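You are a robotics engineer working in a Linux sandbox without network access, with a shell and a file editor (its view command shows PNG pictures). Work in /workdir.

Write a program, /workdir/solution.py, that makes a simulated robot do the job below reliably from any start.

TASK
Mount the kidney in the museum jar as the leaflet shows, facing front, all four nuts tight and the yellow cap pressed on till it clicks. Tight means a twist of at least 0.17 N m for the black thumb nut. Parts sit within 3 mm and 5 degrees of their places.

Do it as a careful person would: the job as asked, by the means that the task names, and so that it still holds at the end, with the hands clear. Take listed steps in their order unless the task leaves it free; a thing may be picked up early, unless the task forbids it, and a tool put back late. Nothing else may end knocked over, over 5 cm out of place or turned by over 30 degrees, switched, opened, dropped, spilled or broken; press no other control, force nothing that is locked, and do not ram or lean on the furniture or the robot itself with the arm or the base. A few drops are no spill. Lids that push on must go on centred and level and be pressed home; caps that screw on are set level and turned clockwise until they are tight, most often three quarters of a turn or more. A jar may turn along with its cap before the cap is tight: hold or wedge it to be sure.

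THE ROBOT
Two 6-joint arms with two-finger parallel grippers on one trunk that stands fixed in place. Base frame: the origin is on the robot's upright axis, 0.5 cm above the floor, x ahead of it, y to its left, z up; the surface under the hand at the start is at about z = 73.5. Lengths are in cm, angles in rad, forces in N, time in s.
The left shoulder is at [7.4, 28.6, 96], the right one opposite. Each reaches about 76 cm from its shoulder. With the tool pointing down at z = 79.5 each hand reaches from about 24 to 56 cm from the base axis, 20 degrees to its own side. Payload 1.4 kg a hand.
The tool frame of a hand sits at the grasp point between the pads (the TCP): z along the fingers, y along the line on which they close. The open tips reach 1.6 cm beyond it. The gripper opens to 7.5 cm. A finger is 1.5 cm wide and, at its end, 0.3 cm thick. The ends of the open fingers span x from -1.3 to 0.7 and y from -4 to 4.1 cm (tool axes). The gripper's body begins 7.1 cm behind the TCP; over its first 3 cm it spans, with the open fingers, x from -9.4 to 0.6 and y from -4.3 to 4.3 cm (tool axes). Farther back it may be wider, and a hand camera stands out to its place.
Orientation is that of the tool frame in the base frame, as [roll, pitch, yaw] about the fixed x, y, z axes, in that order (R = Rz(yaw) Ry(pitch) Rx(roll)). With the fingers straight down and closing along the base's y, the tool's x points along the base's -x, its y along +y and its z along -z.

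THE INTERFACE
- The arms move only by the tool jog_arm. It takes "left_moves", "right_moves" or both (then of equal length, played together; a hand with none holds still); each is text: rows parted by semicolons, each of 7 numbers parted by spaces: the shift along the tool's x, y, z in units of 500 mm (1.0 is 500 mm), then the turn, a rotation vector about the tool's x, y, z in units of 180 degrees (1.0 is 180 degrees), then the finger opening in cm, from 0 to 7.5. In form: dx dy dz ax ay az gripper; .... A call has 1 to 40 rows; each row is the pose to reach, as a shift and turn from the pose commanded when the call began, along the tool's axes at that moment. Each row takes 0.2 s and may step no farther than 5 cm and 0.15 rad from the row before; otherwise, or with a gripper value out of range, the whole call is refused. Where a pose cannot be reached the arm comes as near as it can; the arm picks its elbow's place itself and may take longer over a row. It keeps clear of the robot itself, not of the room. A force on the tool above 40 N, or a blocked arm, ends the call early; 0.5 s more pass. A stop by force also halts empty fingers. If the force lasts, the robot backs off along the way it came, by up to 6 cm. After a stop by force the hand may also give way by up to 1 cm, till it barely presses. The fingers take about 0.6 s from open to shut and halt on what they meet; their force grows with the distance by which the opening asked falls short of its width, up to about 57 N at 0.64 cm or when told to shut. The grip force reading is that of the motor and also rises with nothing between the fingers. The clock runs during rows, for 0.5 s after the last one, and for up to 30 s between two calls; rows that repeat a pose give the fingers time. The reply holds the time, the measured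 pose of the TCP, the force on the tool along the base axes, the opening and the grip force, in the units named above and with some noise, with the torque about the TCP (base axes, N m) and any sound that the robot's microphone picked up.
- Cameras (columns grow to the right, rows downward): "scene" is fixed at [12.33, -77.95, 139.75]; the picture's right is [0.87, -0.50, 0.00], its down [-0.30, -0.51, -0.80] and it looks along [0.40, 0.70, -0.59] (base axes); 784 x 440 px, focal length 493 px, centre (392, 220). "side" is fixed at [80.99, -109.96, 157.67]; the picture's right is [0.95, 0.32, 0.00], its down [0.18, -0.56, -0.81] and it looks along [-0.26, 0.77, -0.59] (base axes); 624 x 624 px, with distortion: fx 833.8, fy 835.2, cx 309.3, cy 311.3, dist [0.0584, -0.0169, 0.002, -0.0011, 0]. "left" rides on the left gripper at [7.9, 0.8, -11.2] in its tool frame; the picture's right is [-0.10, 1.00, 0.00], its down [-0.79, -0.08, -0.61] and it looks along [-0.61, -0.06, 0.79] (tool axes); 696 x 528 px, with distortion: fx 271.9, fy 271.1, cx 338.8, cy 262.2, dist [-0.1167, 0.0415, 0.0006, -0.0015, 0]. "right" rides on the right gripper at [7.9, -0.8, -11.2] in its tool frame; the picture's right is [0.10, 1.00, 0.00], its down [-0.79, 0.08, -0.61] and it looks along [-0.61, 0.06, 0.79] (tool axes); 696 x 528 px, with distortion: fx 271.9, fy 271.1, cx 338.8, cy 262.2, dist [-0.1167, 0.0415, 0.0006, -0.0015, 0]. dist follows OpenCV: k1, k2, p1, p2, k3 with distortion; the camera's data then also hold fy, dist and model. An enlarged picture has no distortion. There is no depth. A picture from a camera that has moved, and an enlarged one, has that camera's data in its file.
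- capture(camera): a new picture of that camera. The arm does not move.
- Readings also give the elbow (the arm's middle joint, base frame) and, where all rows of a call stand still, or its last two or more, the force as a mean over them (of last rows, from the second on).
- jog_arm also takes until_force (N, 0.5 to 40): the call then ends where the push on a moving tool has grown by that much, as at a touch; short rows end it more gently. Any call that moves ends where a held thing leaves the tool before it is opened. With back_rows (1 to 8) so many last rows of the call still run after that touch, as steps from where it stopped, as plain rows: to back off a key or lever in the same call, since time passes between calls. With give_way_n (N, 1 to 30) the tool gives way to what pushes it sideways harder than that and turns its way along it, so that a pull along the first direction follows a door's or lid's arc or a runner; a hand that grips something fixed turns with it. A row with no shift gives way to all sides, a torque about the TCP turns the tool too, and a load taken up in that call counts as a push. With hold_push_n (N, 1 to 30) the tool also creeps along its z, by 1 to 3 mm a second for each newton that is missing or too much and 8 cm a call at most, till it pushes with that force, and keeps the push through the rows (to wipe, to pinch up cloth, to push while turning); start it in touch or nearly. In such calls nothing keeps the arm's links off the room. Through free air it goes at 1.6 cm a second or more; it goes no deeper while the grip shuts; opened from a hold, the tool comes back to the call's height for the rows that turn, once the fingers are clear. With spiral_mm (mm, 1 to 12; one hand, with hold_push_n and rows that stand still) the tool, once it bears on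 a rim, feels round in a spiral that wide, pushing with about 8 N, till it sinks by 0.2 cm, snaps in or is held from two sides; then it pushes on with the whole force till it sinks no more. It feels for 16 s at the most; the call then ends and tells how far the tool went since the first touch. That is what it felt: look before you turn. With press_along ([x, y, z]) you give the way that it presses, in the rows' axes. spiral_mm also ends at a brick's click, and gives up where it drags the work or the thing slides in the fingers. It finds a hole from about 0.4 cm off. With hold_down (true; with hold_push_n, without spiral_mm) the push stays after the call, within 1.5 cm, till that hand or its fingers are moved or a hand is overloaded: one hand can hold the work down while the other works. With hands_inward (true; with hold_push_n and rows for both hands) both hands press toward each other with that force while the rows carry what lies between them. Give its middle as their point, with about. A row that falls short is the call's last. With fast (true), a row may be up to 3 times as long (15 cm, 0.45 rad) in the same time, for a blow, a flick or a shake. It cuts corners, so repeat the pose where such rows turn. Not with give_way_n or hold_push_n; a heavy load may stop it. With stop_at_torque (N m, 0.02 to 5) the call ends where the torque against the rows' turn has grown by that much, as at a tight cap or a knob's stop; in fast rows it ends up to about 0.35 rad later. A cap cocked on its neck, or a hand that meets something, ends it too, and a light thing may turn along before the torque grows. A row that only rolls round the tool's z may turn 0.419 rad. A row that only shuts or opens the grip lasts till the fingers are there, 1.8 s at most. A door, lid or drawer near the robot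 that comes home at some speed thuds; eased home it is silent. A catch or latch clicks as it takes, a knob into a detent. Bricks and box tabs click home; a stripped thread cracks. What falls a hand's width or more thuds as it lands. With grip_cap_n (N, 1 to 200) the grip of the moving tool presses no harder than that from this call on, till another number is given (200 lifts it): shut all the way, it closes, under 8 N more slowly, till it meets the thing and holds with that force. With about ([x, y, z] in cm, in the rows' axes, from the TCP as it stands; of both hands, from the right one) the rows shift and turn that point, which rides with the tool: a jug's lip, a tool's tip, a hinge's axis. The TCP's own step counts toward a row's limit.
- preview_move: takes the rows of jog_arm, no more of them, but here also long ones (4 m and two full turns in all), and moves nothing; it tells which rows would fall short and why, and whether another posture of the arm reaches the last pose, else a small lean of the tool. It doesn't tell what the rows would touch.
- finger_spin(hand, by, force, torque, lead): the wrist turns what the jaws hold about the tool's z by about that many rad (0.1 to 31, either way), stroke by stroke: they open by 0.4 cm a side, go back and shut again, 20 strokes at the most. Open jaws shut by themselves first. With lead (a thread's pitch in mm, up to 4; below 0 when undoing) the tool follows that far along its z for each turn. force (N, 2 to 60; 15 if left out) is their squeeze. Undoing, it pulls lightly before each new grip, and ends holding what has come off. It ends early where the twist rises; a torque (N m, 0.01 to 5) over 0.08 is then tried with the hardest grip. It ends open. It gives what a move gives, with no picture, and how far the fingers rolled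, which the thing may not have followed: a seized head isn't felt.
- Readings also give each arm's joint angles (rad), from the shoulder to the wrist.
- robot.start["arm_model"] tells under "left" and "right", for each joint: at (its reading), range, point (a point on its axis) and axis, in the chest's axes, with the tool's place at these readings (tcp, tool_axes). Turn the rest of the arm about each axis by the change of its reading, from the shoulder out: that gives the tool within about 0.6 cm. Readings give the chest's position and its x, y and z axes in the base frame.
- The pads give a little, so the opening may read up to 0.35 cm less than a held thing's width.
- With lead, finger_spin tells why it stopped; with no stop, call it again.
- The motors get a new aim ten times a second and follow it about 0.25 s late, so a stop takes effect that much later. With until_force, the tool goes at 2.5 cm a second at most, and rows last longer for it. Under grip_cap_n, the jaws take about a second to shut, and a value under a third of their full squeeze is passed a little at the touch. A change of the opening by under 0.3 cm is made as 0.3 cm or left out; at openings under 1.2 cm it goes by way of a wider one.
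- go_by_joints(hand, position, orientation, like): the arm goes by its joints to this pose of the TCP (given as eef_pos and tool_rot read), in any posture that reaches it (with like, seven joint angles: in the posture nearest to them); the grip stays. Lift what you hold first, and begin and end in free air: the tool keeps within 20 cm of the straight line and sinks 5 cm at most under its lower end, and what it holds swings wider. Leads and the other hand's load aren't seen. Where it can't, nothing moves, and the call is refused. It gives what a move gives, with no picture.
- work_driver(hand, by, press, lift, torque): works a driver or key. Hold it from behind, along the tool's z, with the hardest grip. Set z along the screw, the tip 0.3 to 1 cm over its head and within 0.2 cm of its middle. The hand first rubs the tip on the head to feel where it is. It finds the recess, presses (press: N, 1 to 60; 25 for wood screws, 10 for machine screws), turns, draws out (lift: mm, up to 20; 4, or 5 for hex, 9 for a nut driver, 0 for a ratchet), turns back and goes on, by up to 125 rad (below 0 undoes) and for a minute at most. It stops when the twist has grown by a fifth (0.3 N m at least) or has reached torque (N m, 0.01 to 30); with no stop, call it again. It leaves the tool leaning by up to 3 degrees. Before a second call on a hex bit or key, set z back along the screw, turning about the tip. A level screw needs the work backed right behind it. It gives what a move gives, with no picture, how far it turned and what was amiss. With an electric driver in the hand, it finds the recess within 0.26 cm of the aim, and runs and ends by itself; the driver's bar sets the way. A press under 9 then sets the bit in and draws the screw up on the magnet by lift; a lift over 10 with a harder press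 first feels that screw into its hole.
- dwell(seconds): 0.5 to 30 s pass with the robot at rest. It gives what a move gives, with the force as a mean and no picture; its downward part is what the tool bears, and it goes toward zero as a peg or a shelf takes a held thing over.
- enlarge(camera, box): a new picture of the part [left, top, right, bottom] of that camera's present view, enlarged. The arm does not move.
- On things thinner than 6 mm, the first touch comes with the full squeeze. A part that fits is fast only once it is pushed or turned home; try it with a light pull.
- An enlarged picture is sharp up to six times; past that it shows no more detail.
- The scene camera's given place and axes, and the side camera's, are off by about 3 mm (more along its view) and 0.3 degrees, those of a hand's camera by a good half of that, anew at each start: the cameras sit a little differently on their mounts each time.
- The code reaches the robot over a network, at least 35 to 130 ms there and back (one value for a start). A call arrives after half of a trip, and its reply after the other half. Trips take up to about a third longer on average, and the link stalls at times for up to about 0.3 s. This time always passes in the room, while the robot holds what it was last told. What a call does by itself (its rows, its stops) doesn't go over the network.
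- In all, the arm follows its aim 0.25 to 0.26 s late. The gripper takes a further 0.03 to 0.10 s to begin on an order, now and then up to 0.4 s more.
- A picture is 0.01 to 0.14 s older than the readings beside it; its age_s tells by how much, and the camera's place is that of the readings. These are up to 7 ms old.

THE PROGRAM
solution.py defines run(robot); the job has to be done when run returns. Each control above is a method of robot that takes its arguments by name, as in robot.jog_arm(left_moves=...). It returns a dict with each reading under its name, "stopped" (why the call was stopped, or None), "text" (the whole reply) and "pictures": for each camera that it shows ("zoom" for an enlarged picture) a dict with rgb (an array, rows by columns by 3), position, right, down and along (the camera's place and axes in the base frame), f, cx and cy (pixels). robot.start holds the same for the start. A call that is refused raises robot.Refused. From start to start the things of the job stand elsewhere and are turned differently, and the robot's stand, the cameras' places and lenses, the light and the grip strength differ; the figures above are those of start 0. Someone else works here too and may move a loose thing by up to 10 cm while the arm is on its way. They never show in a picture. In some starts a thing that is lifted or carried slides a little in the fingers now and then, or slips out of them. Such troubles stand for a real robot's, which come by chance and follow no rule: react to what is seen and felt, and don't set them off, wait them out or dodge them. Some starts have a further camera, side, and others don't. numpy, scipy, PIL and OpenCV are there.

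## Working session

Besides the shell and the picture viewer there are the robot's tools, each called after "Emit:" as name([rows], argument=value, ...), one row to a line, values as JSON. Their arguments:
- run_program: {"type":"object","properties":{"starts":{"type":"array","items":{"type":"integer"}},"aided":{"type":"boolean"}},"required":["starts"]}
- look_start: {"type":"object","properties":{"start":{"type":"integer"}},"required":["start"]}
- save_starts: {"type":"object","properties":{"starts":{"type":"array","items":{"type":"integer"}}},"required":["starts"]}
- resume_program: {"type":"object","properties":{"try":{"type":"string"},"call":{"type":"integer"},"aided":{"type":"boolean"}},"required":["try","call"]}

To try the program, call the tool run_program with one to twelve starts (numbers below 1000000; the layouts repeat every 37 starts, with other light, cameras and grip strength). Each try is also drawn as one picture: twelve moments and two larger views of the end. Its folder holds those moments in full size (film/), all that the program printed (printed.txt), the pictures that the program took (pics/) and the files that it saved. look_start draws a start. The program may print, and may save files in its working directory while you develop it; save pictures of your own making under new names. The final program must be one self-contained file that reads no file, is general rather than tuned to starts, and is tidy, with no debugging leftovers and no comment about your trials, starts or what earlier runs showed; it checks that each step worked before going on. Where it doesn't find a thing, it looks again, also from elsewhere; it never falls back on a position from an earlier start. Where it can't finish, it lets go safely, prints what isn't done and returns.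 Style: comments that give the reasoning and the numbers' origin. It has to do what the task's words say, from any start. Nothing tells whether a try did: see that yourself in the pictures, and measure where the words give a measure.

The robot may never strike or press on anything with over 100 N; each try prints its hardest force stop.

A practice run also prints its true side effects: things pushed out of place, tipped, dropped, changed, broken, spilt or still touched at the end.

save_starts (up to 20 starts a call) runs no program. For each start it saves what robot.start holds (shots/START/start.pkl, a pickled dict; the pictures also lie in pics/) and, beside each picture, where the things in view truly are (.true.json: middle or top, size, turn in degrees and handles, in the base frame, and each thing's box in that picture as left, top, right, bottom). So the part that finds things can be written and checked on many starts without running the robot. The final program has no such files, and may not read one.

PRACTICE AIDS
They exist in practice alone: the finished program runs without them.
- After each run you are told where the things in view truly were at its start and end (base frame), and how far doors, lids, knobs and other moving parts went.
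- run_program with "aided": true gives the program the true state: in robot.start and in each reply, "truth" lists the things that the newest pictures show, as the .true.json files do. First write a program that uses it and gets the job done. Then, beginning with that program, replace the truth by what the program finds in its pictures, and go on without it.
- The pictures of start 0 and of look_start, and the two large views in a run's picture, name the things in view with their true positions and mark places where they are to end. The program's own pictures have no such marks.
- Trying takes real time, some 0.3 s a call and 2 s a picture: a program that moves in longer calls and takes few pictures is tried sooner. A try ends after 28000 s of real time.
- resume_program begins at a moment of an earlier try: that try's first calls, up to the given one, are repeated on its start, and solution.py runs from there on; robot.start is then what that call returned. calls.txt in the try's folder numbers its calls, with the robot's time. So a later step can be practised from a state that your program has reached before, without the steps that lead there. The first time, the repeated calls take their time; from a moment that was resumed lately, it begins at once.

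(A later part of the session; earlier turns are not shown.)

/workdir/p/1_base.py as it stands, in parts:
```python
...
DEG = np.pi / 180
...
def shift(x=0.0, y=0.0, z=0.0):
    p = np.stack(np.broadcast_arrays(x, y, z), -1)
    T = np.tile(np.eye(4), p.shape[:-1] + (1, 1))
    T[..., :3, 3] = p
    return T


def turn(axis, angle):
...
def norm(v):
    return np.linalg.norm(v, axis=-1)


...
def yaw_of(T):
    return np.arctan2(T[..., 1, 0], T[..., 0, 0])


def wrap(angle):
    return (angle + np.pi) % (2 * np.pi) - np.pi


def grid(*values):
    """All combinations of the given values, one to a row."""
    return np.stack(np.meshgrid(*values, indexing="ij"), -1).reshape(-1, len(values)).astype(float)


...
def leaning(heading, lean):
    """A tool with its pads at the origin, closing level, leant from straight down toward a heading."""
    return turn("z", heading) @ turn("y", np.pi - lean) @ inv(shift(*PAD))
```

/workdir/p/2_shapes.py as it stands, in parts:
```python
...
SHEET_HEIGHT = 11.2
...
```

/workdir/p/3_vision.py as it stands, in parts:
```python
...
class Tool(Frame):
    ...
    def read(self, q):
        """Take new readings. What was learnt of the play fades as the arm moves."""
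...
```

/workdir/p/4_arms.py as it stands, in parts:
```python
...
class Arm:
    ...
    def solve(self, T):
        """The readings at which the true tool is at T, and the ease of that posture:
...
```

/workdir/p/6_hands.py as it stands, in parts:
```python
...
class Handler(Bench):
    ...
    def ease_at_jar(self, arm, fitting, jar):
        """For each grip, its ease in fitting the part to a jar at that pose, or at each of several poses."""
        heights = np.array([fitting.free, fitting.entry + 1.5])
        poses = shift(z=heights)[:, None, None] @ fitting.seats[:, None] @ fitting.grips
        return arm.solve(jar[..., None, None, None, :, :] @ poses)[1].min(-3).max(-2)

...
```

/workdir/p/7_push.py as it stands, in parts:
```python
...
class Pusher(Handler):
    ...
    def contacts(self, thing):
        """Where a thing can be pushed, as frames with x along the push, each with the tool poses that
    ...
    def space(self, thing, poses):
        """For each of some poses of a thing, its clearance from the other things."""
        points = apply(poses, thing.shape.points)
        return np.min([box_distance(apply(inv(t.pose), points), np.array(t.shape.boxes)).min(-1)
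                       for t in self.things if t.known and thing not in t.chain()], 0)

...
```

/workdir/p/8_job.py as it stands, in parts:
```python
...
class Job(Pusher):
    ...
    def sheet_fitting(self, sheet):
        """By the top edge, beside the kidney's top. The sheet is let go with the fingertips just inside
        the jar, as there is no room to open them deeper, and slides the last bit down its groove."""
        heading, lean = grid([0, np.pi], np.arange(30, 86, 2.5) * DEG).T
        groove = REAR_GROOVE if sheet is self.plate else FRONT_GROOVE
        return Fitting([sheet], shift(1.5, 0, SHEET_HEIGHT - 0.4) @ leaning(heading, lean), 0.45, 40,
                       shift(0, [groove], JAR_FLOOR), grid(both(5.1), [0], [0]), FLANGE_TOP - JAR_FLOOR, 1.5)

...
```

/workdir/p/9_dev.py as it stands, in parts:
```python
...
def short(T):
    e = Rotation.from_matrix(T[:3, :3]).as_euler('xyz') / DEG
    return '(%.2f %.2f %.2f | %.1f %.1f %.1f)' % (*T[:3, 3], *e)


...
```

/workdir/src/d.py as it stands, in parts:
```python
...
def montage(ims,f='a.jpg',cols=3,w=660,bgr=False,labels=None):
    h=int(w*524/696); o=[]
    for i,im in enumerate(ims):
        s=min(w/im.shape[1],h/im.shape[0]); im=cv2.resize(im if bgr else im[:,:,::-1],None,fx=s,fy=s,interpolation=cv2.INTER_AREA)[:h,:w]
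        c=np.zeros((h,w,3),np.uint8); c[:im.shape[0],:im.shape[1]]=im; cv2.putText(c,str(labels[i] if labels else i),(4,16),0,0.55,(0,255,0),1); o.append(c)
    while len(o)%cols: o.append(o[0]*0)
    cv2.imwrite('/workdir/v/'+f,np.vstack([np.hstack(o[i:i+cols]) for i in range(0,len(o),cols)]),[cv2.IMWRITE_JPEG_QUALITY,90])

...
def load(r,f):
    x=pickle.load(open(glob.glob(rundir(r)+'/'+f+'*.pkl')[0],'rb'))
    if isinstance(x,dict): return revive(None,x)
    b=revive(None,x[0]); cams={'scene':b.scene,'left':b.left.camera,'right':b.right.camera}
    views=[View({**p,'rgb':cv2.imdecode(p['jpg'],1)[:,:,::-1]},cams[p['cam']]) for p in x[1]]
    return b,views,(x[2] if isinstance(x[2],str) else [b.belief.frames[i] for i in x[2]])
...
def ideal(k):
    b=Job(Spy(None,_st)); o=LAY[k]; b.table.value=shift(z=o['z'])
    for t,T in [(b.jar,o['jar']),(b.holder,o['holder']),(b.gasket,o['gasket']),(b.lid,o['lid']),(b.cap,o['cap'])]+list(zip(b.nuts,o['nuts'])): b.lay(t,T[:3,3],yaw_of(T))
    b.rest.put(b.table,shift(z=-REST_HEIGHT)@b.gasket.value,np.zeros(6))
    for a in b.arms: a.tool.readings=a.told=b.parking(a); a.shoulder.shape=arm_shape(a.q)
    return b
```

```bash
cd /workdir && cat p/8_job.py p/9_dev.py src/d.py src/plan.py; cat mk m; ls
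```

```text
# ---------------------------------------------------------------------------
# The job.
# ---------------------------------------------------------------------------

class Job(Pusher):
    NUT_GRIP = 1.1         # the pads' height on a nut: the fingertips then clear the lid by 3 mm
    NUT_OPENING = 3.6
    # A nut is tight from 0.17 N m. Friction and noise add up to 0.1 to the reading; the jar turns along at 0.6.
    TIGHT = 0.3

    def __init__(self, robot):
        super().__init__(robot)
        self.homes = {}
        self.pushed = None
        self.snapped = False

    # -- How each part is held and where it goes ------------------------------

    def sheet_fitting(self, sheet):
        """By the top edge, beside the kidney's top. The sheet is let go with the fingertips just inside
        the jar, as there is no room to open them deeper, and slides the last bit down its groove."""
        heading, lean = grid([0, np.pi], np.arange(30, 86, 2.5) * DEG).T
        groove = REAR_GROOVE if sheet is self.plate else FRONT_GROOVE
        return Fitting([sheet], shift(1.5, 0, SHEET_HEIGHT - 0.4) @ leaning(heading, lean), 0.45, 40,
                       shift(0, [groove], JAR_FLOOR), grid(both(5.1), [0], [0]), FLANGE_TOP - JAR_FLOOR, 1.5)

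    def gasket_fitting(self):
        """Across the middle of a long side."""
        y, heading, lean = grid(both(4.05), [0, np.pi], np.arange(15, 56, 2.5) * DEG).T
        return Fitting([self.gasket], shift(0, y, 0.4) @ leaning(heading, lean), 2.5, 15,
                       shift(z=FLANGE_TOP) @ turn("z", [0, np.pi]), np.c_[STUDS, np.zeros(4)], STUD_TOP - FLANGE_TOP, 0.3)

    def lid_fitting(self):
        """By the neck."""
        z = FLANGE_TOP + GASKET_THICKNESS
        return Fitting([self.lid], round_grips(2.0), 2.0, 45,
                       shift(z=z) @ turn("z", [0, np.pi]), np.c_[STUDS, np.zeros(4)], STUD_TOP - z, 0)

    def nut_fitting(self, stud):
        loose = [nut for nut in self.nuts if nut.placed and nut.parent is not self.jar]
        return Fitting(loose, round_grips(1.0), 2.5, 30, shift(*stud, LID_TOP) @ ANY_TURN, np.zeros((1, 3)),
                       STUD_TOP - LID_TOP, THREAD_START, THREAD_START)

    def cap_fitting(self):
        seat = shift(*self.lid.value[:2, 3], LID_TOP - LID_THICKNESS + NECK_TOP - CAP_DEPTH)
        return Fitting([self.cap], round_grips(1.0), 2.7, 15, seat @ ANY_TURN, np.zeros((1, 3)),
                       CAP_DEPTH, 0.3, CAP_SNAP)

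    # -- Making the work reachable ---------------------------------------------

    def nearer_arm(self, thing):
        return min(self.arms, key=lambda arm: norm((arm.shoulder.pose - thing.pose)[:3, 3]))

    def jar_ease(self):
        """A function that gives, for poses of the jar, the least ease in any of the work on it."""
        tasks = [(self.nearer_arm(self.holder), self.sheet_fitting(self.plate))]
        for fitting in self.gasket_fitting(), self.lid_fitting():
            arm = self.nearer_arm(fitting.things[0])
            taking = self.ease_of_taking(arm, fitting.things[0], fitting)
            tasks.append((arm, replace(fitting, grips=fitting.grips[taking > min(taking.max() - 0.4, 0.8)])))
        heading, lean = grid(np.arange(-120, 121, 12) * DEG, [44 * DEG]).T
        round_studs = shift(*STUDS.T, STUD_TOP)[:, None] @ leaning(heading, lean)

        def ease_at(poses):
            eases = [self.ease_at_jar(arm, fitting, poses).max(-1) for arm, fitting in tasks]
            # Strokes on a nut count as cramped under 6 of these headings, and as easy from 9 on.
            strokes = [arm.solve(poses[..., None, None, :, :] @ round_studs)[1].clip(0, 1).sum(-1) for arm in self.arms]
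            return np.min(eases + [(np.max(strokes, 0).min(-1) - 3.5) / 2.5], 0)
        return ease_at

    def holder_ease(self):
        """The same for poses of the holder, and taking from it the sheets that it still has."""
        arm, fitting = self.nearer_arm(self.holder), self.sheet_fitting(self.plate)
        at_jar = self.ease_at_jar(arm, fitting, self.jar.pose)
        grips = fitting.grips[at_jar > min(at_jar.max() - 0.3, 1)]
        tools = np.array([shift(z=up) @ sheet.value @ grips for sheet in self.family(self.holder)[1:] for up in (0, self.RISE)])
        return lambda poses: arm.solve(poses[..., None, None, :, :] @ tools)[1].min(-2).max(-1)

    # -- The steps. Each can be begun anew after a mishap. -----------------------

    def find_all(self):
        for arm in self.arms:
            arm.find_fingers()
        self.survey([self.gasket, self.holder, self.jar, self.lid, self.cap, *self.nuts])
        self.homes = {thing: thing.pose for thing in (self.holder, self.jar)}

    def fit(self, fitting):
        """Bring a part to its seat, unless one is there already, and check that it sits."""
        def sitting():
            seat = fitting.seats[0][:3, 3]
            return [t for t in self.family(self.jar) if t.name == name and norm((t.value[:3, 3] - seat)[:2]) < 1]

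        name = (fitting.things + self.nuts)[0].name
        if not sitting():
            arm = next((arm for arm in self.arms if arm.held), None) or self.fetch(fitting)
            self.place(arm, fitting)
        for thing in sitting():
            step = min((gap(seat, thing.value) for seat in fitting.seats), key=lambda step: abs(step[5]))
            if norm(step[:2]) < 0.25 and step[2] < fitting.rest + 0.15 and norm(step[3:5]) < 4 * DEG:
                return thing
        raise Trouble(f"the {name} doesn't sit right")

    def fit_sheet(self, sheet):
        if sheet.parent is self.holder:
            self.bring_in_reach(self.holder, self.holder_ease(), 7.5, 85)
        self.fit(self.sheet_fitting(sheet))

    def round_nut(self, nut, headings, lean):
        return shift(*nut.pose[:3, 3] + [0, 0, self.NUT_GRIP]) @ leaning(headings, lean)

    def plan_stroke(self, nut):
        """The wrists can't point straight down at the jar's top. A hand turns a nut by swinging round it,
        leaning; this finds the arm, lean and clockwise headings of the longest such stroke."""
        headings = np.arange(168, -169, -8) * DEG
        raised = shift(z=LID_TOP + THREAD_START - nut.value[2, 3])
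        options = []
        for arm in self.arms:
            for lean in np.arange(20, 57, 4) * DEG:
                ease = self.comfort(arm, raised @ self.round_nut(nut, headings, lean), self.NUT_OPENING, [nut], THREAD_START)
                runs = np.split(headings, np.flatnonzero(np.r_[True, ease[1:] < 0.5]))
                options.append((arm, lean, max(runs, key=len)[1:]))
        arm, lean, headings = max(options, key=lambda option: len(option[2]) - 4 * abs(option[1] - 35 * DEG))
        if len(headings) < 4:
            raise Trouble("neither hand can turn the nut")
        return arm, lean, headings

    def gap_under(self, nut, arm):
        """By sight, how far a nut still is from the lid."""
        around = apply(nut.pose, grid(both(3), both(3), (-1.5, 2)))
        if not found(self.look([arm.camera], self.family(self.jar), around)[nut]):
            raise Trouble("I don't see the nut on its stud")
        log('gap %.3f' % (nut.value[2, 3] - LID_TOP))
        return nut.value[2, 3] - LID_TOP

    def run_down(self, nut, arm, lean, headings):
        """Turn a nut down to the lid with a grip so light that the fingers slip when it gets there."""
        force, idle = 14, 0
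        per_stroke = PITCH * np.ptp(headings) / (2 * np.pi)
        left = self.gap_under(nut, arm)
        while left > 0.012:
            count = int(np.clip(left / per_stroke, 1, 6))
            nut.value = shift(z=-min(left, count * per_stroke) / 2) @ nut.value
            nut.loosen([0.01, 0.01, count * per_stroke / 2, 0.01, 0.01, 0])
            for _ in range(count):
                poses = self.round_nut(nut, headings, lean)
                postures = arm.solve(poses)[0]
                arm.settle(poses[0], within=0.15, tries=3)
                self.pinch(arm, force)
                arm.follow(postures, 7)
                arm.fingers(self.NUT_OPENING)
                arm.follow(postures[::-1], 7)
            before, left = left, self.gap_under(nut, arm)
            if before - left < 0.4 * count * per_stroke:
                if left < 0.04:
                    return
                force, idle = force + 8, idle + 1
                if idle == 4:
                    raise Trouble("the nut doesn't go down its thread")

    def pinch(self, arm, force):
        arm.fingers(0, force)
        if not 2.0 < arm.width < 2.7:
            raise Trouble(f"the fingers shut to {arm.width:.2f} cm on the nut")

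    def tighten(self, nut, arm, lean, headings):
        """With the hardest grip, turn on in small steps till the twist is there twice in a row. It shows
        in the torque reading and, at 9 N m a rad, in how far the soft wrist stays behind its command."""
        for _ in range(int(2 * np.pi / np.ptp(headings)) + 1):
            poses = self.round_nut(nut, headings, lean)
            postures, twists = arm.solve(poses)[0], [0]
            arm.settle(poses[0], within=0.12)
            self.pinch(arm, 200)
            while len(twists) < len(postures) and min(twists[-2:]) < self.TIGHT:
                arm.play([postures[len(twists)] + arm.trim] * 4)
                twists.append(min(arm.torque[2], 9 * (jacobian(arm.q) @ (arm.q - postures[len(twists)]))[5]))
                log('twist %.2f' % twists[-1], arm.torque[2], arm.width)
            arm.fingers(self.NUT_OPENING)
            self.jar.loosen(on_table(0.1, 0.02))
            if min(twists[-2:]) >= self.TIGHT:
                break
            arm.follow(postures[len(twists) - 1::-1])
            before = self.jar.pose
            self.gap_under(nut, arm)
            if abs(gap(before, self.jar.pose)[5]) > 5 * DEG:
                raise Trouble("the jar turns along with the nut")
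        else:
            raise Trouble("the nut doesn't get tight")
        nut.loosen([0, 0, 0.02, 0, 0, 0])
        if self.gap_under(nut, arm) > 0.06:
            raise Trouble("the nut jams above the lid")

    def fit_nut(self, stud):
        nut = self.fit(self.nut_fitting(stud))
        arm, lean, headings = self.plan_stroke(nut)
        log('stroke', arm.side, lean / DEG, headings[[0, -1]] / DEG)
        poses = self.round_nut(nut, headings, lean)
        arm.fingers(self.NUT_OPENING)
        self.travel(arm, shift(z=2) @ poses[len(poses) // 2], poses)
        self.gap_under(nut, arm)
        poses = self.round_nut(nut, headings[len(headings) // 2::-1], lean)
        arm.settle(shift(z=1.3) @ poses[0], within=0.15)
        arm.glide(poses[0])
        arm.follow(arm.solve(poses)[0])
        self.run_down(nut, arm, lean, headings)
        self.tighten(nut, arm, lean, headings)
        self.withdraw(arm)

    def press(self, T, most):
        """With the fingertips together, press down at the origin of T, harder and harder till something
        snaps or the force is at its most. Tells whether it snapped."""
        poses = shift(*T[:3, 3]) @ round_grips(PAD_HEIGHT - 0.15)
        options = []
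        for arm in self.arms:
            q = arm.solve(poses)[0]
            told = q + [arm.wind_up(posture, [0, 0, -most]) for posture in q]
            ease = np.minimum(self.comfort(arm, shift(z=1.5) @ poses, 0.0, spare=0.5), arm.solve(arm.pose_at(told))[1])
            merit = merit_of(poses, ease)
            options.append((merit.max(), arm, inv(self.jar.pose) @ poses[merit.argmax()]))
        merit, arm, tool = max(options, key=lambda option: option[0])
        if merit == -np.inf:
            raise Trouble("neither hand can press there")
        arm.fingers(0, 20)
        self.travel(arm, shift(z=1.5) @ self.jar.pose @ tool)
        if not found(self.look(self.eyes(arm), self.family(self.jar))[self.jar]):
            raise Trouble("the jar is not where it was")
        arm.settle(shift(z=0.4) @ self.jar.pose @ tool, within=0.1)
        self.heard, force = "", 0
        while force < most and not re.search("snap|click", self.heard):
            force += 2
            arm.kick(self.jar.pose @ tool, [0, 0, -force])
            log('press', force, gap(self.jar.pose @ tool, arm.pose)[:3], arm.force)
            if norm((self.jar.pose @ tool - arm.pose)[:2, 3]) > 0.8:
                break
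        arm.glide(shift(z=0.3) @ self.jar.pose @ tool)
        self.withdraw(arm)
        return arm, bool(re.search("snap|click", self.heard))

    def fit_cap(self):
        fitting = self.cap_fitting()
        self.fit(fitting)
        # Push fits take up to about 25 N.
        arm, snapped = self.press(self.cap.pose @ shift(z=CAP_HEIGHT), 32)
        self.snapped |= snapped
        self.cap.loosen([0.03, 0.03, 0.1, 0.02, 0.02, 0])
        self.inspect(arm, self.cap, fitting.seats[0], fitting)
        if self.offset(self.cap, fitting.seats[0])[2] > CAP_SNAP * (0.8 if self.snapped else 0.3):
            raise Trouble("the cap hasn't clicked home")

    def finish(self):
        self.put_back(self.jar, 4.0, 25)
        for arm in self.arms:
            self.park(arm)

    def steps(self):
        yield "finding the parts", self.find_all
        yield "bringing the jar in reach", lambda: self.bring_in_reach(self.jar, self.jar_ease(), 3, 20)
        yield "the blue plate in the rear groove", lambda: self.fit_sheet(self.plate)
        yield "the kidney mount in the front groove", lambda: self.fit_sheet(self.mount)
        yield "putting the holder back", lambda: self.put_back(self.holder, 2.0, 10)
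        yield "the gasket on the jar", lambda: self.fit(self.gasket_fitting())
        yield "the lid on the gasket", lambda: self.fit(self.lid_fitting())
        for number, stud in enumerate(STUDS, 1):
            yield f"nut {number} on and tight", lambda stud=stud: self.fit_nut(stud)
        yield "the cap pressed on", self.fit_cap
        yield "clearing the hands", self.finish




# ===== development harness (not part of the final program) =====
import time, pickle, sys, traceback, json
np.set_printoptions(precision=2, suppress=True, linewidth=200)
DEV = dict(calls=0, pics=0, t0=time.time(), n=0, bench=None, truth={}, clock=0, save=True)
LOGF = open('log.txt', 'a')


def log(*a):
    print('[%d %.0fs]' % (DEV['calls'], time.time() - DEV['t0']), *a, file=LOGF, flush=True)


def short(T):
    e = Rotation.from_matrix(T[:3, :3]).as_euler('xyz') / DEG
    return '(%.2f %.2f %.2f | %.1f %.1f %.1f)' % (*T[:3, 3], *e)


class Spy:
    def __init__(s, robot, start=None):
        s.r = robot; s.start = start or robot.start; s.Refused = getattr(robot, 'Refused', None)

    def __getattr__(s, name):
        f = getattr(s.r, name)

        def g(**kw):
            DEV['calls'] += 1
            r = f(**kw)
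            DEV['clock'] = r.get('clock', DEV['clock'])
            if 'left_width' in r: DEV['last'] = r
            if name in ('enlarge', 'capture'): DEV['pics'] += 1
            if r.get('truth'): DEV['truth'] = r['truth']
            extra = [l for l in r['text'].split('\n') if l and not l.startswith(('clock', 'left_', 'right_', 'chest', 'left joints allow', 'right joints allow'))]
            if r['stopped'] or (extra and name not in ('enlarge', 'capture')): log('  <', name, r['stopped'], extra)
            return r
        return g


_observe = Belief.observe


def observe(self, views, things):
    before = {t: t.value for t in things}; t0 = time.time()
    if isinstance(things[0], Tool):
        fits = _observe(self, views, things); log('fingers', np.array(fits[things[0]]), views[0].camera.value[:3, 3]); return fits
    if DEV['save']:
        pickle.dump((state(DEV['bench']), [pack(v) for v in views], [self.frames.index(t) for t in things]), open('s%03d.pkl' % (DEV['n'] + 1), 'wb'))
    fits = _observe(self, views, things)
    t1 = time.time() - t0; DEV['n'] += 1; per = []
    for v in views:
        im = v.rgb[:, :, ::-1].copy(); s = []
        for t in things:
            o = Outline(v, t)
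            if len(o.points) >= 12:
                o.search(10); m = o.matches(); s.append('%.2f' % (m @ o.weight / o.weight.sum()))
                for p, k in zip(o.pixels, m): cv2.circle(im, tuple(int(x * 8) for x in p), 7, (0, 255, 0) if k > .4 else (255, 0, 255), -1, cv2.LINE_AA, 3)
            else: s.append('-')
        per.append(v.camera.name[0] + ':' + '/'.join(s))
        if DEV['save']: cv2.imwrite('o%03d_%s.jpg' % (DEV['n'], v.camera.name[0]), im, [cv2.IMWRITE_JPEG_QUALITY, 88])
    log('o%03d' % DEV['n'], '%.1fs' % t1, ' '.join(per), '; '.join('%s %s d%.2f' % (t.name[:6], short(t.value), norm(gap(before[t], t.value)[:3])) for t in things))
    return fits


Belief.observe = observe
_trouble = Trouble.__init__


def trouble_init(s, *a):
    Exception.__init__(s, *a); log('TROUBLE', *a)


Trouble.__init__ = trouble_init


def pack(v):
    return dict(cam=v.camera.name, f=v.f, cx=v.centre[0] + .5, cy=v.centre[1] + .5, jpg=cv2.imencode('.jpg', v.rgb[:, :, ::-1], [cv2.IMWRITE_JPEG_QUALITY, 96, cv2.IMWRITE_JPEG_SAMPLING_FACTOR, cv2.IMWRITE_JPEG_SAMPLING_FACTOR_444])[1])


_bench = Bench.__init__


def bench_init(s, robot):
    _bench(s, robot if isinstance(robot, Spy) else Spy(robot)); DEV['bench'] = s; DEV['last'] = robot.start


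Bench.__init__ = bench_init
_guesses = guesses


def guesses(views, kind, table, centre):
    DEV['g'] = DEV.get('g', 0) + 1; t0 = time.time()
    if DEV['save']: pickle.dump((state(DEV['bench']), [pack(v) for v in views], kind), open('g%02d_%s.pkl' % (DEV['g'], kind), 'wb'))
    r = _guesses(views, kind, table, centre)
    log('guess %.1fs' % (time.time() - t0), kind, ' '.join('%s(%.0f %.0f)' % (c.name[0], *p[:2]) for c, p, y in r[:7]))
    return r


def checkpoint(b, name):
    pickle.dump(state(b), open('cp_%s.pkl' % name, 'wb')); log('CHECKPOINT', name)


def state(b):
    F = b.belief.frames; ix = lambda f: None if f is None else F.index(f)
    st = dict(calls=DEV['calls'], n=DEV['n'], cov=b.belief.covariance, frames=[(f.value, ix(f.parent), f.placed) for f in F],
              arms=[(a.told, a.trim, a.opening, ix(a.held), a.tool.slack) for a in b.arms],
              start={k: ({c: {**p, 'rgb': np.zeros(p['rgb'].shape[:2] + (0,))} for c, p in v.items()} if k == 'pictures' else v) for k, v in b.robot.start.items()},
              last={k: v for k, v in DEV['last'].items() if k != 'pictures'},
              homes={ix(t): T for t, T in getattr(b, 'homes', {}).items()})
    return st


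def revive(robot, st):
    if isinstance(st, str): st = pickle.load(open(st, 'rb'))
    b = [c for c in (globals().get("Job"), globals().get("Handler"), Bench) if c][0](Spy(robot, st['start'])); F = b.belief.frames
    b.on_reply(st['last']); DEV['last'] = st['last']
    b.belief.covariance = st['cov']
    for f, (v, p, k) in zip(F, st['frames']): f.value, f.parent, f.placed = v, None if p is None else F[p], k
    for a, (told, trim, o, h, q) in zip(b.arms, st['arms']): a.told, a.trim, a.opening, a.held, a.tool.slack = told, trim, o, None if h is None else F[h], q if np.ndim(q) == 0 else 0
    b.homes = {F[i]: T for i, T in st['homes'].items()}
    DEV['calls'], DEV['n'] = st['calls'], st['n']
    return b


import sys,json,glob,pickle,time
for f in sorted(glob.glob('/workdir/p/[1-8]*.py')): exec(compile(open(f).read(),f,'exec'))
np.set_printoptions(precision=2,suppress=True,linewidth=220)
LAY=pickle.load(open('/workdir/v/lay.pkl','rb'))
def camT(c):
    U,_,V=np.linalg.svd(np.array([c['right'],c['down'],c['along']]).T); T=shift(*c['position']); T[:3,:3]=U@V; return T
def montage(ims,f='a.jpg',cols=3,w=660,bgr=False,labels=None):
    h=int(w*524/696); o=[]
    for i,im in enumerate(ims):
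        s=min(w/im.shape[1],h/im.shape[0]); im=cv2.resize(im if bgr else im[:,:,::-1],None,fx=s,fy=s,interpolation=cv2.INTER_AREA)[:h,:w]
        c=np.zeros((h,w,3),np.uint8); c[:im.shape[0],:im.shape[1]]=im; cv2.putText(c,str(labels[i] if labels else i),(4,16),0,0.55,(0,255,0),1); o.append(c)
    while len(o)%cols: o.append(o[0]*0)
    cv2.imwrite('/workdir/v/'+f,np.vstack([np.hstack(o[i:i+cols]) for i in range(0,len(o),cols)]),[cv2.IMWRITE_JPEG_QUALITY,90])

import os; os.makedirs('/tmp/w',exist_ok=True); os.chdir('/tmp/w')
exec(compile(open('/workdir/p/9_dev.py').read(),'9_dev','exec')); LOGF=sys.stdout; DEV['save']=False
def rundir(r): return glob.glob('/workdir/runs/'+(r.replace('.','*_start') if '.' in r else r+'_*'))[0]
def load(r,f):
    x=pickle.load(open(glob.glob(rundir(r)+'/'+f+'*.pkl')[0],'rb'))
    if isinstance(x,dict): return revive(None,x)
    b=revive(None,x[0]); cams={'scene':b.scene,'left':b.left.camera,'right':b.right.camera}
    views=[View({**p,'rgb':cv2.imdecode(p['jpg'],1)[:,:,::-1]},cams[p['cam']]) for p in x[1]]
    return b,views,(x[2] if isinstance(x[2],str) else [b.belief.frames[i] for i in x[2]])
_st=pickle.load(open('/workdir/shots/0/start.pkl','rb'))
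def ideal(k):
    b=Job(Spy(None,_st)); o=LAY[k]; b.table.value=shift(z=o['z'])
    for t,T in [(b.jar,o['jar']),(b.holder,o['holder']),(b.gasket,o['gasket']),(b.lid,o['lid']),(b.cap,o['cap'])]+list(zip(b.nuts,o['nuts'])): b.lay(t,T[:3,3],yaw_of(T))
    b.rest.put(b.table,shift(z=-REST_HEIGHT)@b.gasket.value,np.zeros(6))
    for a in b.arms: a.tool.readings=a.told=b.parking(a); a.shoulder.shape=arm_shape(a.q)
    return b
exec(open('/workdir/src/d.py').read())
LOGF=open('/dev/null','w')
rng=np.random.default_rng(0)
def fake(self,thing,arm,tool,contact,length):
    thing.value=thing.value@slid(contact@turn('z',rng.normal()*.08),length,thing.shape.friction_radius*rng.uniform(.85,1.2)); out.append(arm.side[0])
Pusher.push=fake
def off(b,t): s=gap(b.homes[t],t.pose); return '(%.1f %3.0f)'%(norm(s[:2]),s[5]/DEG)
def fit(b,f):
    try: a,t,g=b.choose(f)
    except Trouble: out.append('FAIL'); t=f.things[0]
    else:
        f1=replace(f,grips=g[None]); out.append('%s%.0f:%.1f/%.1f'%(a.side[0],np.arccos(-g[2,2])/DEG,b.ease_of_taking(a,t,f1)[0],b.ease_at_jar(a,f1,b.jar.pose)[0]))
    t.put(b.jar,shift(z=f.rest)@f.seats[0],np.zeros(6)); return t
for k in map(int,sys.argv[1:]):
    b=ideal(k); b.homes={t:t.pose for t in (b.jar,b.holder)}; out=['%2d'%k]; t0=time.time()
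    e=b.jar_ease(); out.append('J%.1f'%e(b.jar.pose)); b.bring_in_reach(b.jar,e,3,20); out.append(off(b,b.jar)+'%.1f'%e(b.jar.pose))
    e=b.holder_ease(); out.append('H'); b.bring_in_reach(b.holder,e,7.5,85); out.append(off(b,b.holder)+'%.1f'%e(b.holder.pose))
    fit(b,b.sheet_fitting(b.plate)); fit(b,b.sheet_fitting(b.mount))
    try: b.put_back(b.holder,2,10)
    except Trouble: out.append('FAIL')
    out.append(off(b,b.holder)); fit(b,b.gasket_fitting()); fit(b,b.lid_fitting()); out.append('|')
    for s in STUDS:
        n=fit(b,b.nut_fitting(s)); out[-1]=out[-1].split(':')[0]
        try: a,l,h=b.plan_stroke(n); out[-1]+='%s%.0f'%(a.side[0].upper(),np.ptp(h)/DEG)
        except Trouble: out.append('FAIL')
        n.value=shift(z=-.48)@n.value
    fit(b,b.cap_fitting())
    print(' '.join(out),'%.0fs'%(time.time()-t0),flush=True)
#!/bin/bash
cat /workdir/p/[1-9]*.py $1 > /workdir/solution.py
#!/usr/bin/env python3
import sys,glob,cv2,numpy as np
# usage: m run cols width pattern...
run=glob.glob('/workdir/runs/'+sys.argv[1].replace('.','*_start')if'.'in sys.argv[1] else '/workdir/runs/%s_*'%sys.argv[1])[0]
cols,w=int(sys.argv[2]),int(sys.argv[3]); fs=[f for p in sys.argv[4:] for f in sorted(glob.glob(run+'/'+p+'*')) if f.endswith(('jpg','png'))]
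h=int(w*524/696); o=[]
for f in fs:
    im=cv2.imread(f)
    if f.endswith(('_l.jpg','_r.jpg')): im=im[::-1,::-1]
    s=min(w/im.shape[1],h/im.shape[0]); im=cv2.resize(im,None,fx=s,fy=s,interpolation=cv2.INTER_AREA)[:h,:w]
    c=np.zeros((h,w,3),np.uint8); c[:im.shape[0],:im.shape[1]]=im; cv2.putText(c,f.split('/')[-1][:-4],(4,16),0,0.5,(0,255,255),1); o.append(c)
while len(o)%cols: o.append(o[0]*0)
cv2.imwrite('/workdir/v/m.jpg',np.vstack([np.hstack(o[i:i+cols]) for i in range(0,len(o),cols)]),[cv2.IMWRITE_JPEG_QUALITY,90])
__pycache__
m
mk
p
pics
runs
shots
solution.py
src
start0
t1.py
t2.py
t3.py
t4.py
v
```

View /workdir/start0/pics/000_side.png

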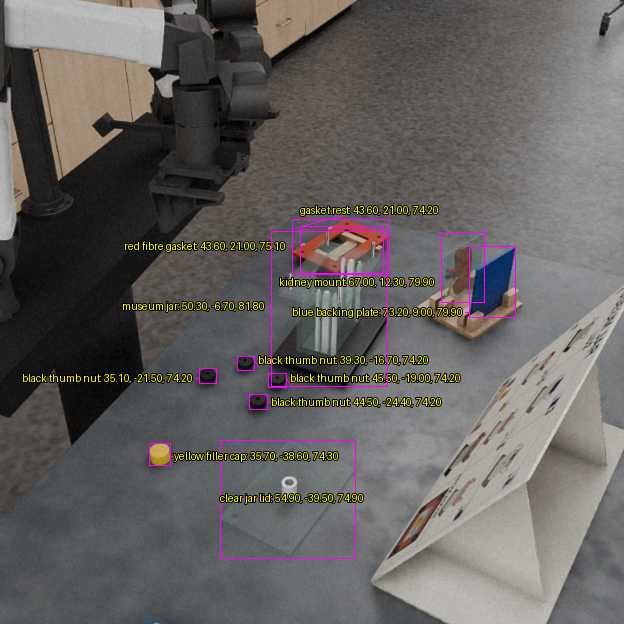

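```bash
cd /workdir && cat > src/e6.py <<'E'
exec(open('/workdir/src/d.py').read())
LOGF=open('/dev/null','w')
b=ideal(0)
for c,t in b.contacts(b.holder):
    h=np.array([wrap(np.arctan2(p[1,2],p[0,2])-yaw_of(c))/DEG for p in t]); l=np.arccos(-t[:,2,2])/DEG
    print(short(c),len(t),sorted(set(h.round().astype(int).tolist())))
x,heading,lean=grid([-3.5,-1.5,1.5,3.5],[0,np.pi],np.arange(30,86,2.5)*DEG).T
G=shift(x,0,SHEET_HEIGHT-.4)@leaning(heading,lean)
for k in range(37):
    b=ideal(k); f=replace(b.sheet_fitting(b.plate),grips=G); H=b.holder.pose; J=b.jar.pose
    out=[]
    for arm in b.arms:
        aj=b.ease_at_jar(arm,f,J)
        g=G[aj>min(aj.max()-.3,.7)]
        tools=np.array([shift(z=up)@s.value@g for s in (b.plate,b.mount) for up in (0,3.2)])
        r=[]
        for cx,cy in (0,0),(-6.3,0),(0,6.3),(0,10),(6.3,0):
            a=np.arange(0,91,2.5)
            P=H@shift(cx,cy)@turn('z',a*DEG)@shift(-cx,-cy)
            e=arm.solve(P[:,None,None]@tools)[1].min(-2).max(-1)
            r.append('%3.0f'%a[(e>.7).argmax()] if e.max()>.7 else '  -')
        out.append('%s aj %.1f: %s'%(arm.side[0],aj.max(),' '.join(r)))
    print('%2d H(%.0f %3.0f %4.0f) d%.0f J(%.0f %3.0f %4.0f)'%(k,*H[:2,3],yaw_of(H)/DEG,norm(H[:2,3]-[6,30]),*J[:2,3],yaw_of(J)/DEG),' | '.join(out),' space %.1f'%b.space(b.holder,H))
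E
OMP_NUM_THREADS=1 python3 src/e6.py
```

```text
(-6.38 -3.35 2.40 | 0.0 0.0 0.0) 58 [-90, -75, -60, -45, -30, -15, 0, 15, 30, 45, 60, 75, 90, 105]
(6.38 -3.35 2.40 | 0.0 0.0 180.0) 58 [-105, -90, -75, -60, -45, -30, -15, 0, 15, 30, 45, 60, 75, 90]
(-6.38 -1.45 2.40 | 0.0 0.0 0.0) 57 [-105, -90, -75, -60, -45, -30, -15, 0, 15, 30, 45, 60, 75, 90]
(6.38 -1.45 2.40 | 0.0 0.0 180.0) 57 [-90, -75, -60, -45, -30, -15, 0, 15, 30, 45, 60, 75, 90, 105]
(-6.38 2.65 2.40 | 0.0 0.0 0.0) 57 [-90, -75, -60, -45, -30, -15, 0, 15, 30, 45, 60, 75, 90, 105]
(6.38 2.65 2.40 | 0.0 0.0 180.0) 57 [-105, -90, -75, -60, -45, -30, -15, 0, 15, 30, 45, 60, 75, 90]
(-6.38 4.55 2.40 | 0.0 0.0 0.0) 58 [-105, -90, -75, -60, -45, -30, -15, 0, 15, 30, 45, 60, 75, 90]
(6.38 4.55 2.40 | 0.0 0.0 180.0) 58 [-90, -75, -60, -45, -30, -15, 0, 15, 30, 45, 60, 75, 90, 105]
(-5.70 -4.00 2.40 | 0.0 0.0 90.0) 54 [-105, -90, -75, -60, -45, -30, -15, 0, 15, 30, 45, 60, 75]
(5.70 -4.00 2.40 | 0.0 0.0 90.0) 54 [-75, -60, -45, -30, -15, 0, 15, 30, 45, 60, 75, 90, 105]
(-5.70 -0.83 2.40 | 0.0 0.0 -90.0) 15 [-75, 75, 90, 105]
(5.70 -0.83 2.40 | 0.0 0.0 -90.0) 15 [-105, -90, -75, 75]
(-5.70 5.18 2.40 | 0.0 0.0 -90.0) 54 [-75, -60, -45, -30, -15, 0, 15, 30, 45, 60, 75, 90, 105]
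(5.70 5.18 2.40 | 0.0 0.0 -90.0) 54 [-105, -90, -75, -60, -45, -30, -15, 0, 15, 30, 45, 60, 75]
 0 H(70  11 -118) d67 J(50  -7  -96) l aj 3.8:  50  70  50  50  40 | r aj 5.4:   -   -   -   -   -  space 6.9
 1 H(57  18  -66) d53 J(54  -7  -79) l aj 6.3:   0   0   0   0   0 | r aj -2.9:   -   -   -   -   -  space 5.4
 2 H(61  24  -83) d55 J(54  -0  -90) l aj 3.6:   5   5   5   5   5 | r aj 3.5:   -   -   -   -   -  space 7.5
 3 H(65  22  -94) d60 J(50   5  -82) l aj 5.8:  20  28  20  20  18 | r aj 3.4:   -   -   -   -   -  space 3.8
 4 H(61  33  -89) d55 J(51   9  -75) l aj 6.5:  22  22  20  20  20 | r aj 1.6:   -   -   -   -   -  space 5.7
 5 H(50  26  -52) d44 J(57   3  -60) l aj 8.4:   0   0   0   0   0 | r aj -14.9:   -   -   -   -   -  space 2.7
 6 H(67  28  -88) d61 J(56   9  -90) l aj 1.9:  22  32  22  22  20 | r aj 3.5:   -   -   -   -   -  space 2.5
 7 H(63  21  -81) d58 J(50   1  -92) l aj 4.3:   2   2   2   2   2 | r aj 5.3:   -   -   -   -   -  space 3.4
 8 H(75  17 -123) d70 J(59  -4  -88) l aj 2.9:  70   -  70  72  55 | r aj 1.7:   -   -   -   -   -  space 5.6
 9 H(63  27 -106) d57 J(60   2  -88) l aj 2.3:  32  40  30  28  30 | r aj 0.7:   -   -   -   -   -  space 4.4
10 H(67  20  -73) d62 J(52   1  -92) l aj 3.6:   2   2   2   2   2 | r aj 4.6:   -   -   -   -   -  space 4.3
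11 H(53  17  -93) d49 J(48  -8  -96) l aj 4.2:   0   0   0   0   0 | r aj 6.0:   0   0   0   0   0  space 2.5
12 H(64  10  -82) d61 J(51  -7 -102) l aj 2.5:   0   0   0   0   0 | r aj 6.4:   -   -   -   -   -  space 2.3
13 H(60  23  -63) d54 J(51   0  -83) l aj 5.7:   0   0   0   0   0 | r aj 2.8:   -   -   -   -   -  space 4.3
14 H(66  17 -103) d62 J(56  -1 -102) l aj -1.1:  30  52  30  32  25 | r aj 5.2:   -   -   -   -   -  space 3.6
15 H(72  18  -74) d67 J(58  -4 -103) l aj -3.2:  25  42  35   -  18 | r aj 4.7:   -   -   -   -   -  space 6.3
16 H(63  25  -75) d58 J(51   2  -93) l aj 3.7:   0   0   0   0   0 | r aj 5.0:   -   -   -   -   -  space 6.2
17 H(63  24 -105) d58 J(51   2  -85) l aj 5.1:  30  38  28  25  28 | r aj 3.4:   -   -   -   -   -  space 6.7
18 H(64  11  -75) d61 J(52  -8 -103) l aj 1.9:   0   0   0   0   0 | r aj 6.1:   -   -   -   -   -  space 2.5
19 H(59  24 -121) d54 J(50   5  -96) l aj 3.1:  42  48  40  38  40 | r aj 6.1:   0   0   0   0   0  space 3.3
20 H(67  18 -102) d62 J(53   0  -93) l aj 3.2:  30  40  30  30  25 | r aj 4.4:   -   -   -   -   -  space 4.1
21 H(57  18 -110) d52 J(54  -3  -86) l aj 4.5:  25  28  22  20  22 | r aj 2.2:   0   0   0   0   0  space 2.0
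22 H(64  20  -76) d58 J(56  -4  -92) l aj 3.1:   0   0   0   0   0 | r aj 3.2:   -   -   -   -   -  space 7.2
23 H(67  12  -79) d64 J(53 -11  -96) l aj 2.9:   5   5   5   5   2 | r aj 4.2:   -   -   -   -   -  space 6.5
24 H(67  13 -106) d63 J(58  -7  -93) l aj 1.4:  32  42  30  30  28 | r aj 2.4:   -   -   -   -   -  space 4.9
25 H(56  38  -69) d50 J(49  13  -81) l aj 5.7:   2   5   2   2   2 | r aj 3.5:   -   -   -   -   -  space 6.1
26 H(50  45  -88) d46 J(51  19  -82) l aj 4.2:  22  30  18  18  18 | r aj 2.0:   -   -   -   -   -  space 3.8
27 H(68  31  -78) d62 J(60   6  -94) l aj -0.4:  20  32  22  22  15 | r aj 2.8:   -   -   -   -   -  space 5.6
28 H(69  18 -111) d64 J(52  -2  -98) l aj 2.4:  45  60  42  40  38 | r aj 5.2:   -   -   -   -   -  space 3.8
29 H(57  16 -126) d53 J(50  -4  -95) l aj 3.9:  40  40  35  32  35 | r aj 5.5:   0   0   0   0   0  space 2.4
30 H(62  13 -104) d59 J(52  -7  -97) l aj 3.1:  20  25  18  18  18 | r aj 5.0:   0   0   0   0   0  space 4.7
31 H(64  16  -91) d59 J(56  -8 -102) l aj -0.8:  10  15  10  10  10 | r aj 4.8:   -   -   -   -   -  space 2.2
32 H(57  27 -124) d51 J(51   3  -85) l aj 5.4:  48  50  40  38  40 | r aj 3.7:   0   0   0   0   0  space 4.9
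33 H(58   2 -116) d59 J(50 -17 -100) l aj 3.0:  20  28  20  20  18 | r aj 5.4:   0   0   0   0   0  space 3.6
34 H(60  32 -122) d54 J(52   6  -94) l aj 2.7:  52  58  48  45  48 | r aj 5.2:   -   -   -   -   -  space 4.7
35 H(67  35  -64) d61 J(57  10  -87) l aj 2.1:   5   8   5   5   5 | r aj 1.5:   -   -   -   -   -  space 4.5
36 H(67  22 -112) d62 J(54   3  -95) l aj 2.1:  42  58  40  38  35 | r aj 4.7:   -   -   -   -   -  space 5.1
```

```bash
cd /workdir && cat src/lay.py; python3 - <<'E'
import json,glob,numpy as np
for k in range(37):
    d={}
    for f in glob.glob(f'/workdir/shots/{k}/pics/*.true.json'):
        x=json.load(open(f))
        for t in (x if isinstance(x,list) else x['things']): d[t['name']]=t
    if k==0: print([ (n,v) for n,v in d.items() if 'leaf' in n or 'hold' in n])
    J=[v for n,v in d.items() if n=='museum jar'][0]
    p=lambda v: np.array(v.get('middle',v.get('top'))[:2])
    print(k,'; '.join('%s(%.0f %.0f)h%.0f'%(n[:14],*p(v),v['size'][2] if len(v.get('size',[]))>2 else 0) for n,v in d.items() if not any(s in n for s in ('jar','nut','cap','gasket','kidney','plate')) and ('middle' in v) and np.linalg.norm(p(v))<110))
E
```

```text
import json,glob,numpy as np
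def layout(k):
    L={}
    for f in glob.glob('/workdir/shots/%d/pics/*.true.json'%k):
        for t in json.load(open(f))['things']:
            l=L.setdefault(t['name'],[])
            if not any(u.get('centre')==t.get('centre') for u in l): l.append(t)
    return L
if __name__=='__main__':
  names=set()
  for k in range(37):
    L=layout(k); names|=set(L)
    def f(n): return '%5.1f %5.1f %4d'%(*L[n][0]['centre'][:2],L[n][0]['yaw']) if n in L else ' '*14+'--'
    print('%2d'%k,'J',f('museum jar'),'|B',f('blue backing plate'),'|M',f('kidney mount'),'|G',f('red fibre gasket'),'|L',f('clear jar lid'),'|C',f('yellow filler cap')[:11],len(L.get('black thumb nut',[])))
  print(names)
[]
0 
1 
2 
3 
4 
5 
6 
7 Traceback (most recent call last):
  File "<stdin>", line 8, in <module>
IndexError: list index out of range
```

```bash
cd /workdir && python3 src/lay.py | tail -1; cat > src/e7.py <<'E'
exec(open('/workdir/src/d.py').read())
ks=[0,8,15,28,34,27,14,36,5]
montage([pickle.load(open('/workdir/shots/%d/start.pkl'%k,'rb'))['pictures']['scene']['rgb'][20:360,180:640] for k in ks],'a.jpg',3,520,labels=ks)
E
python3 src/e7.py
```

```text
{'blue backing plate', 'incisor tooth', 'museum jar', 'premolar tooth', 'kidney mount', 'red fibre gasket', 'molar tooth', 'tooth holder', 'gasket rest', 'canine tooth', 'black thumb nut', 'yellow filler cap', 'clear jar lid', 'plate holder'}
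```

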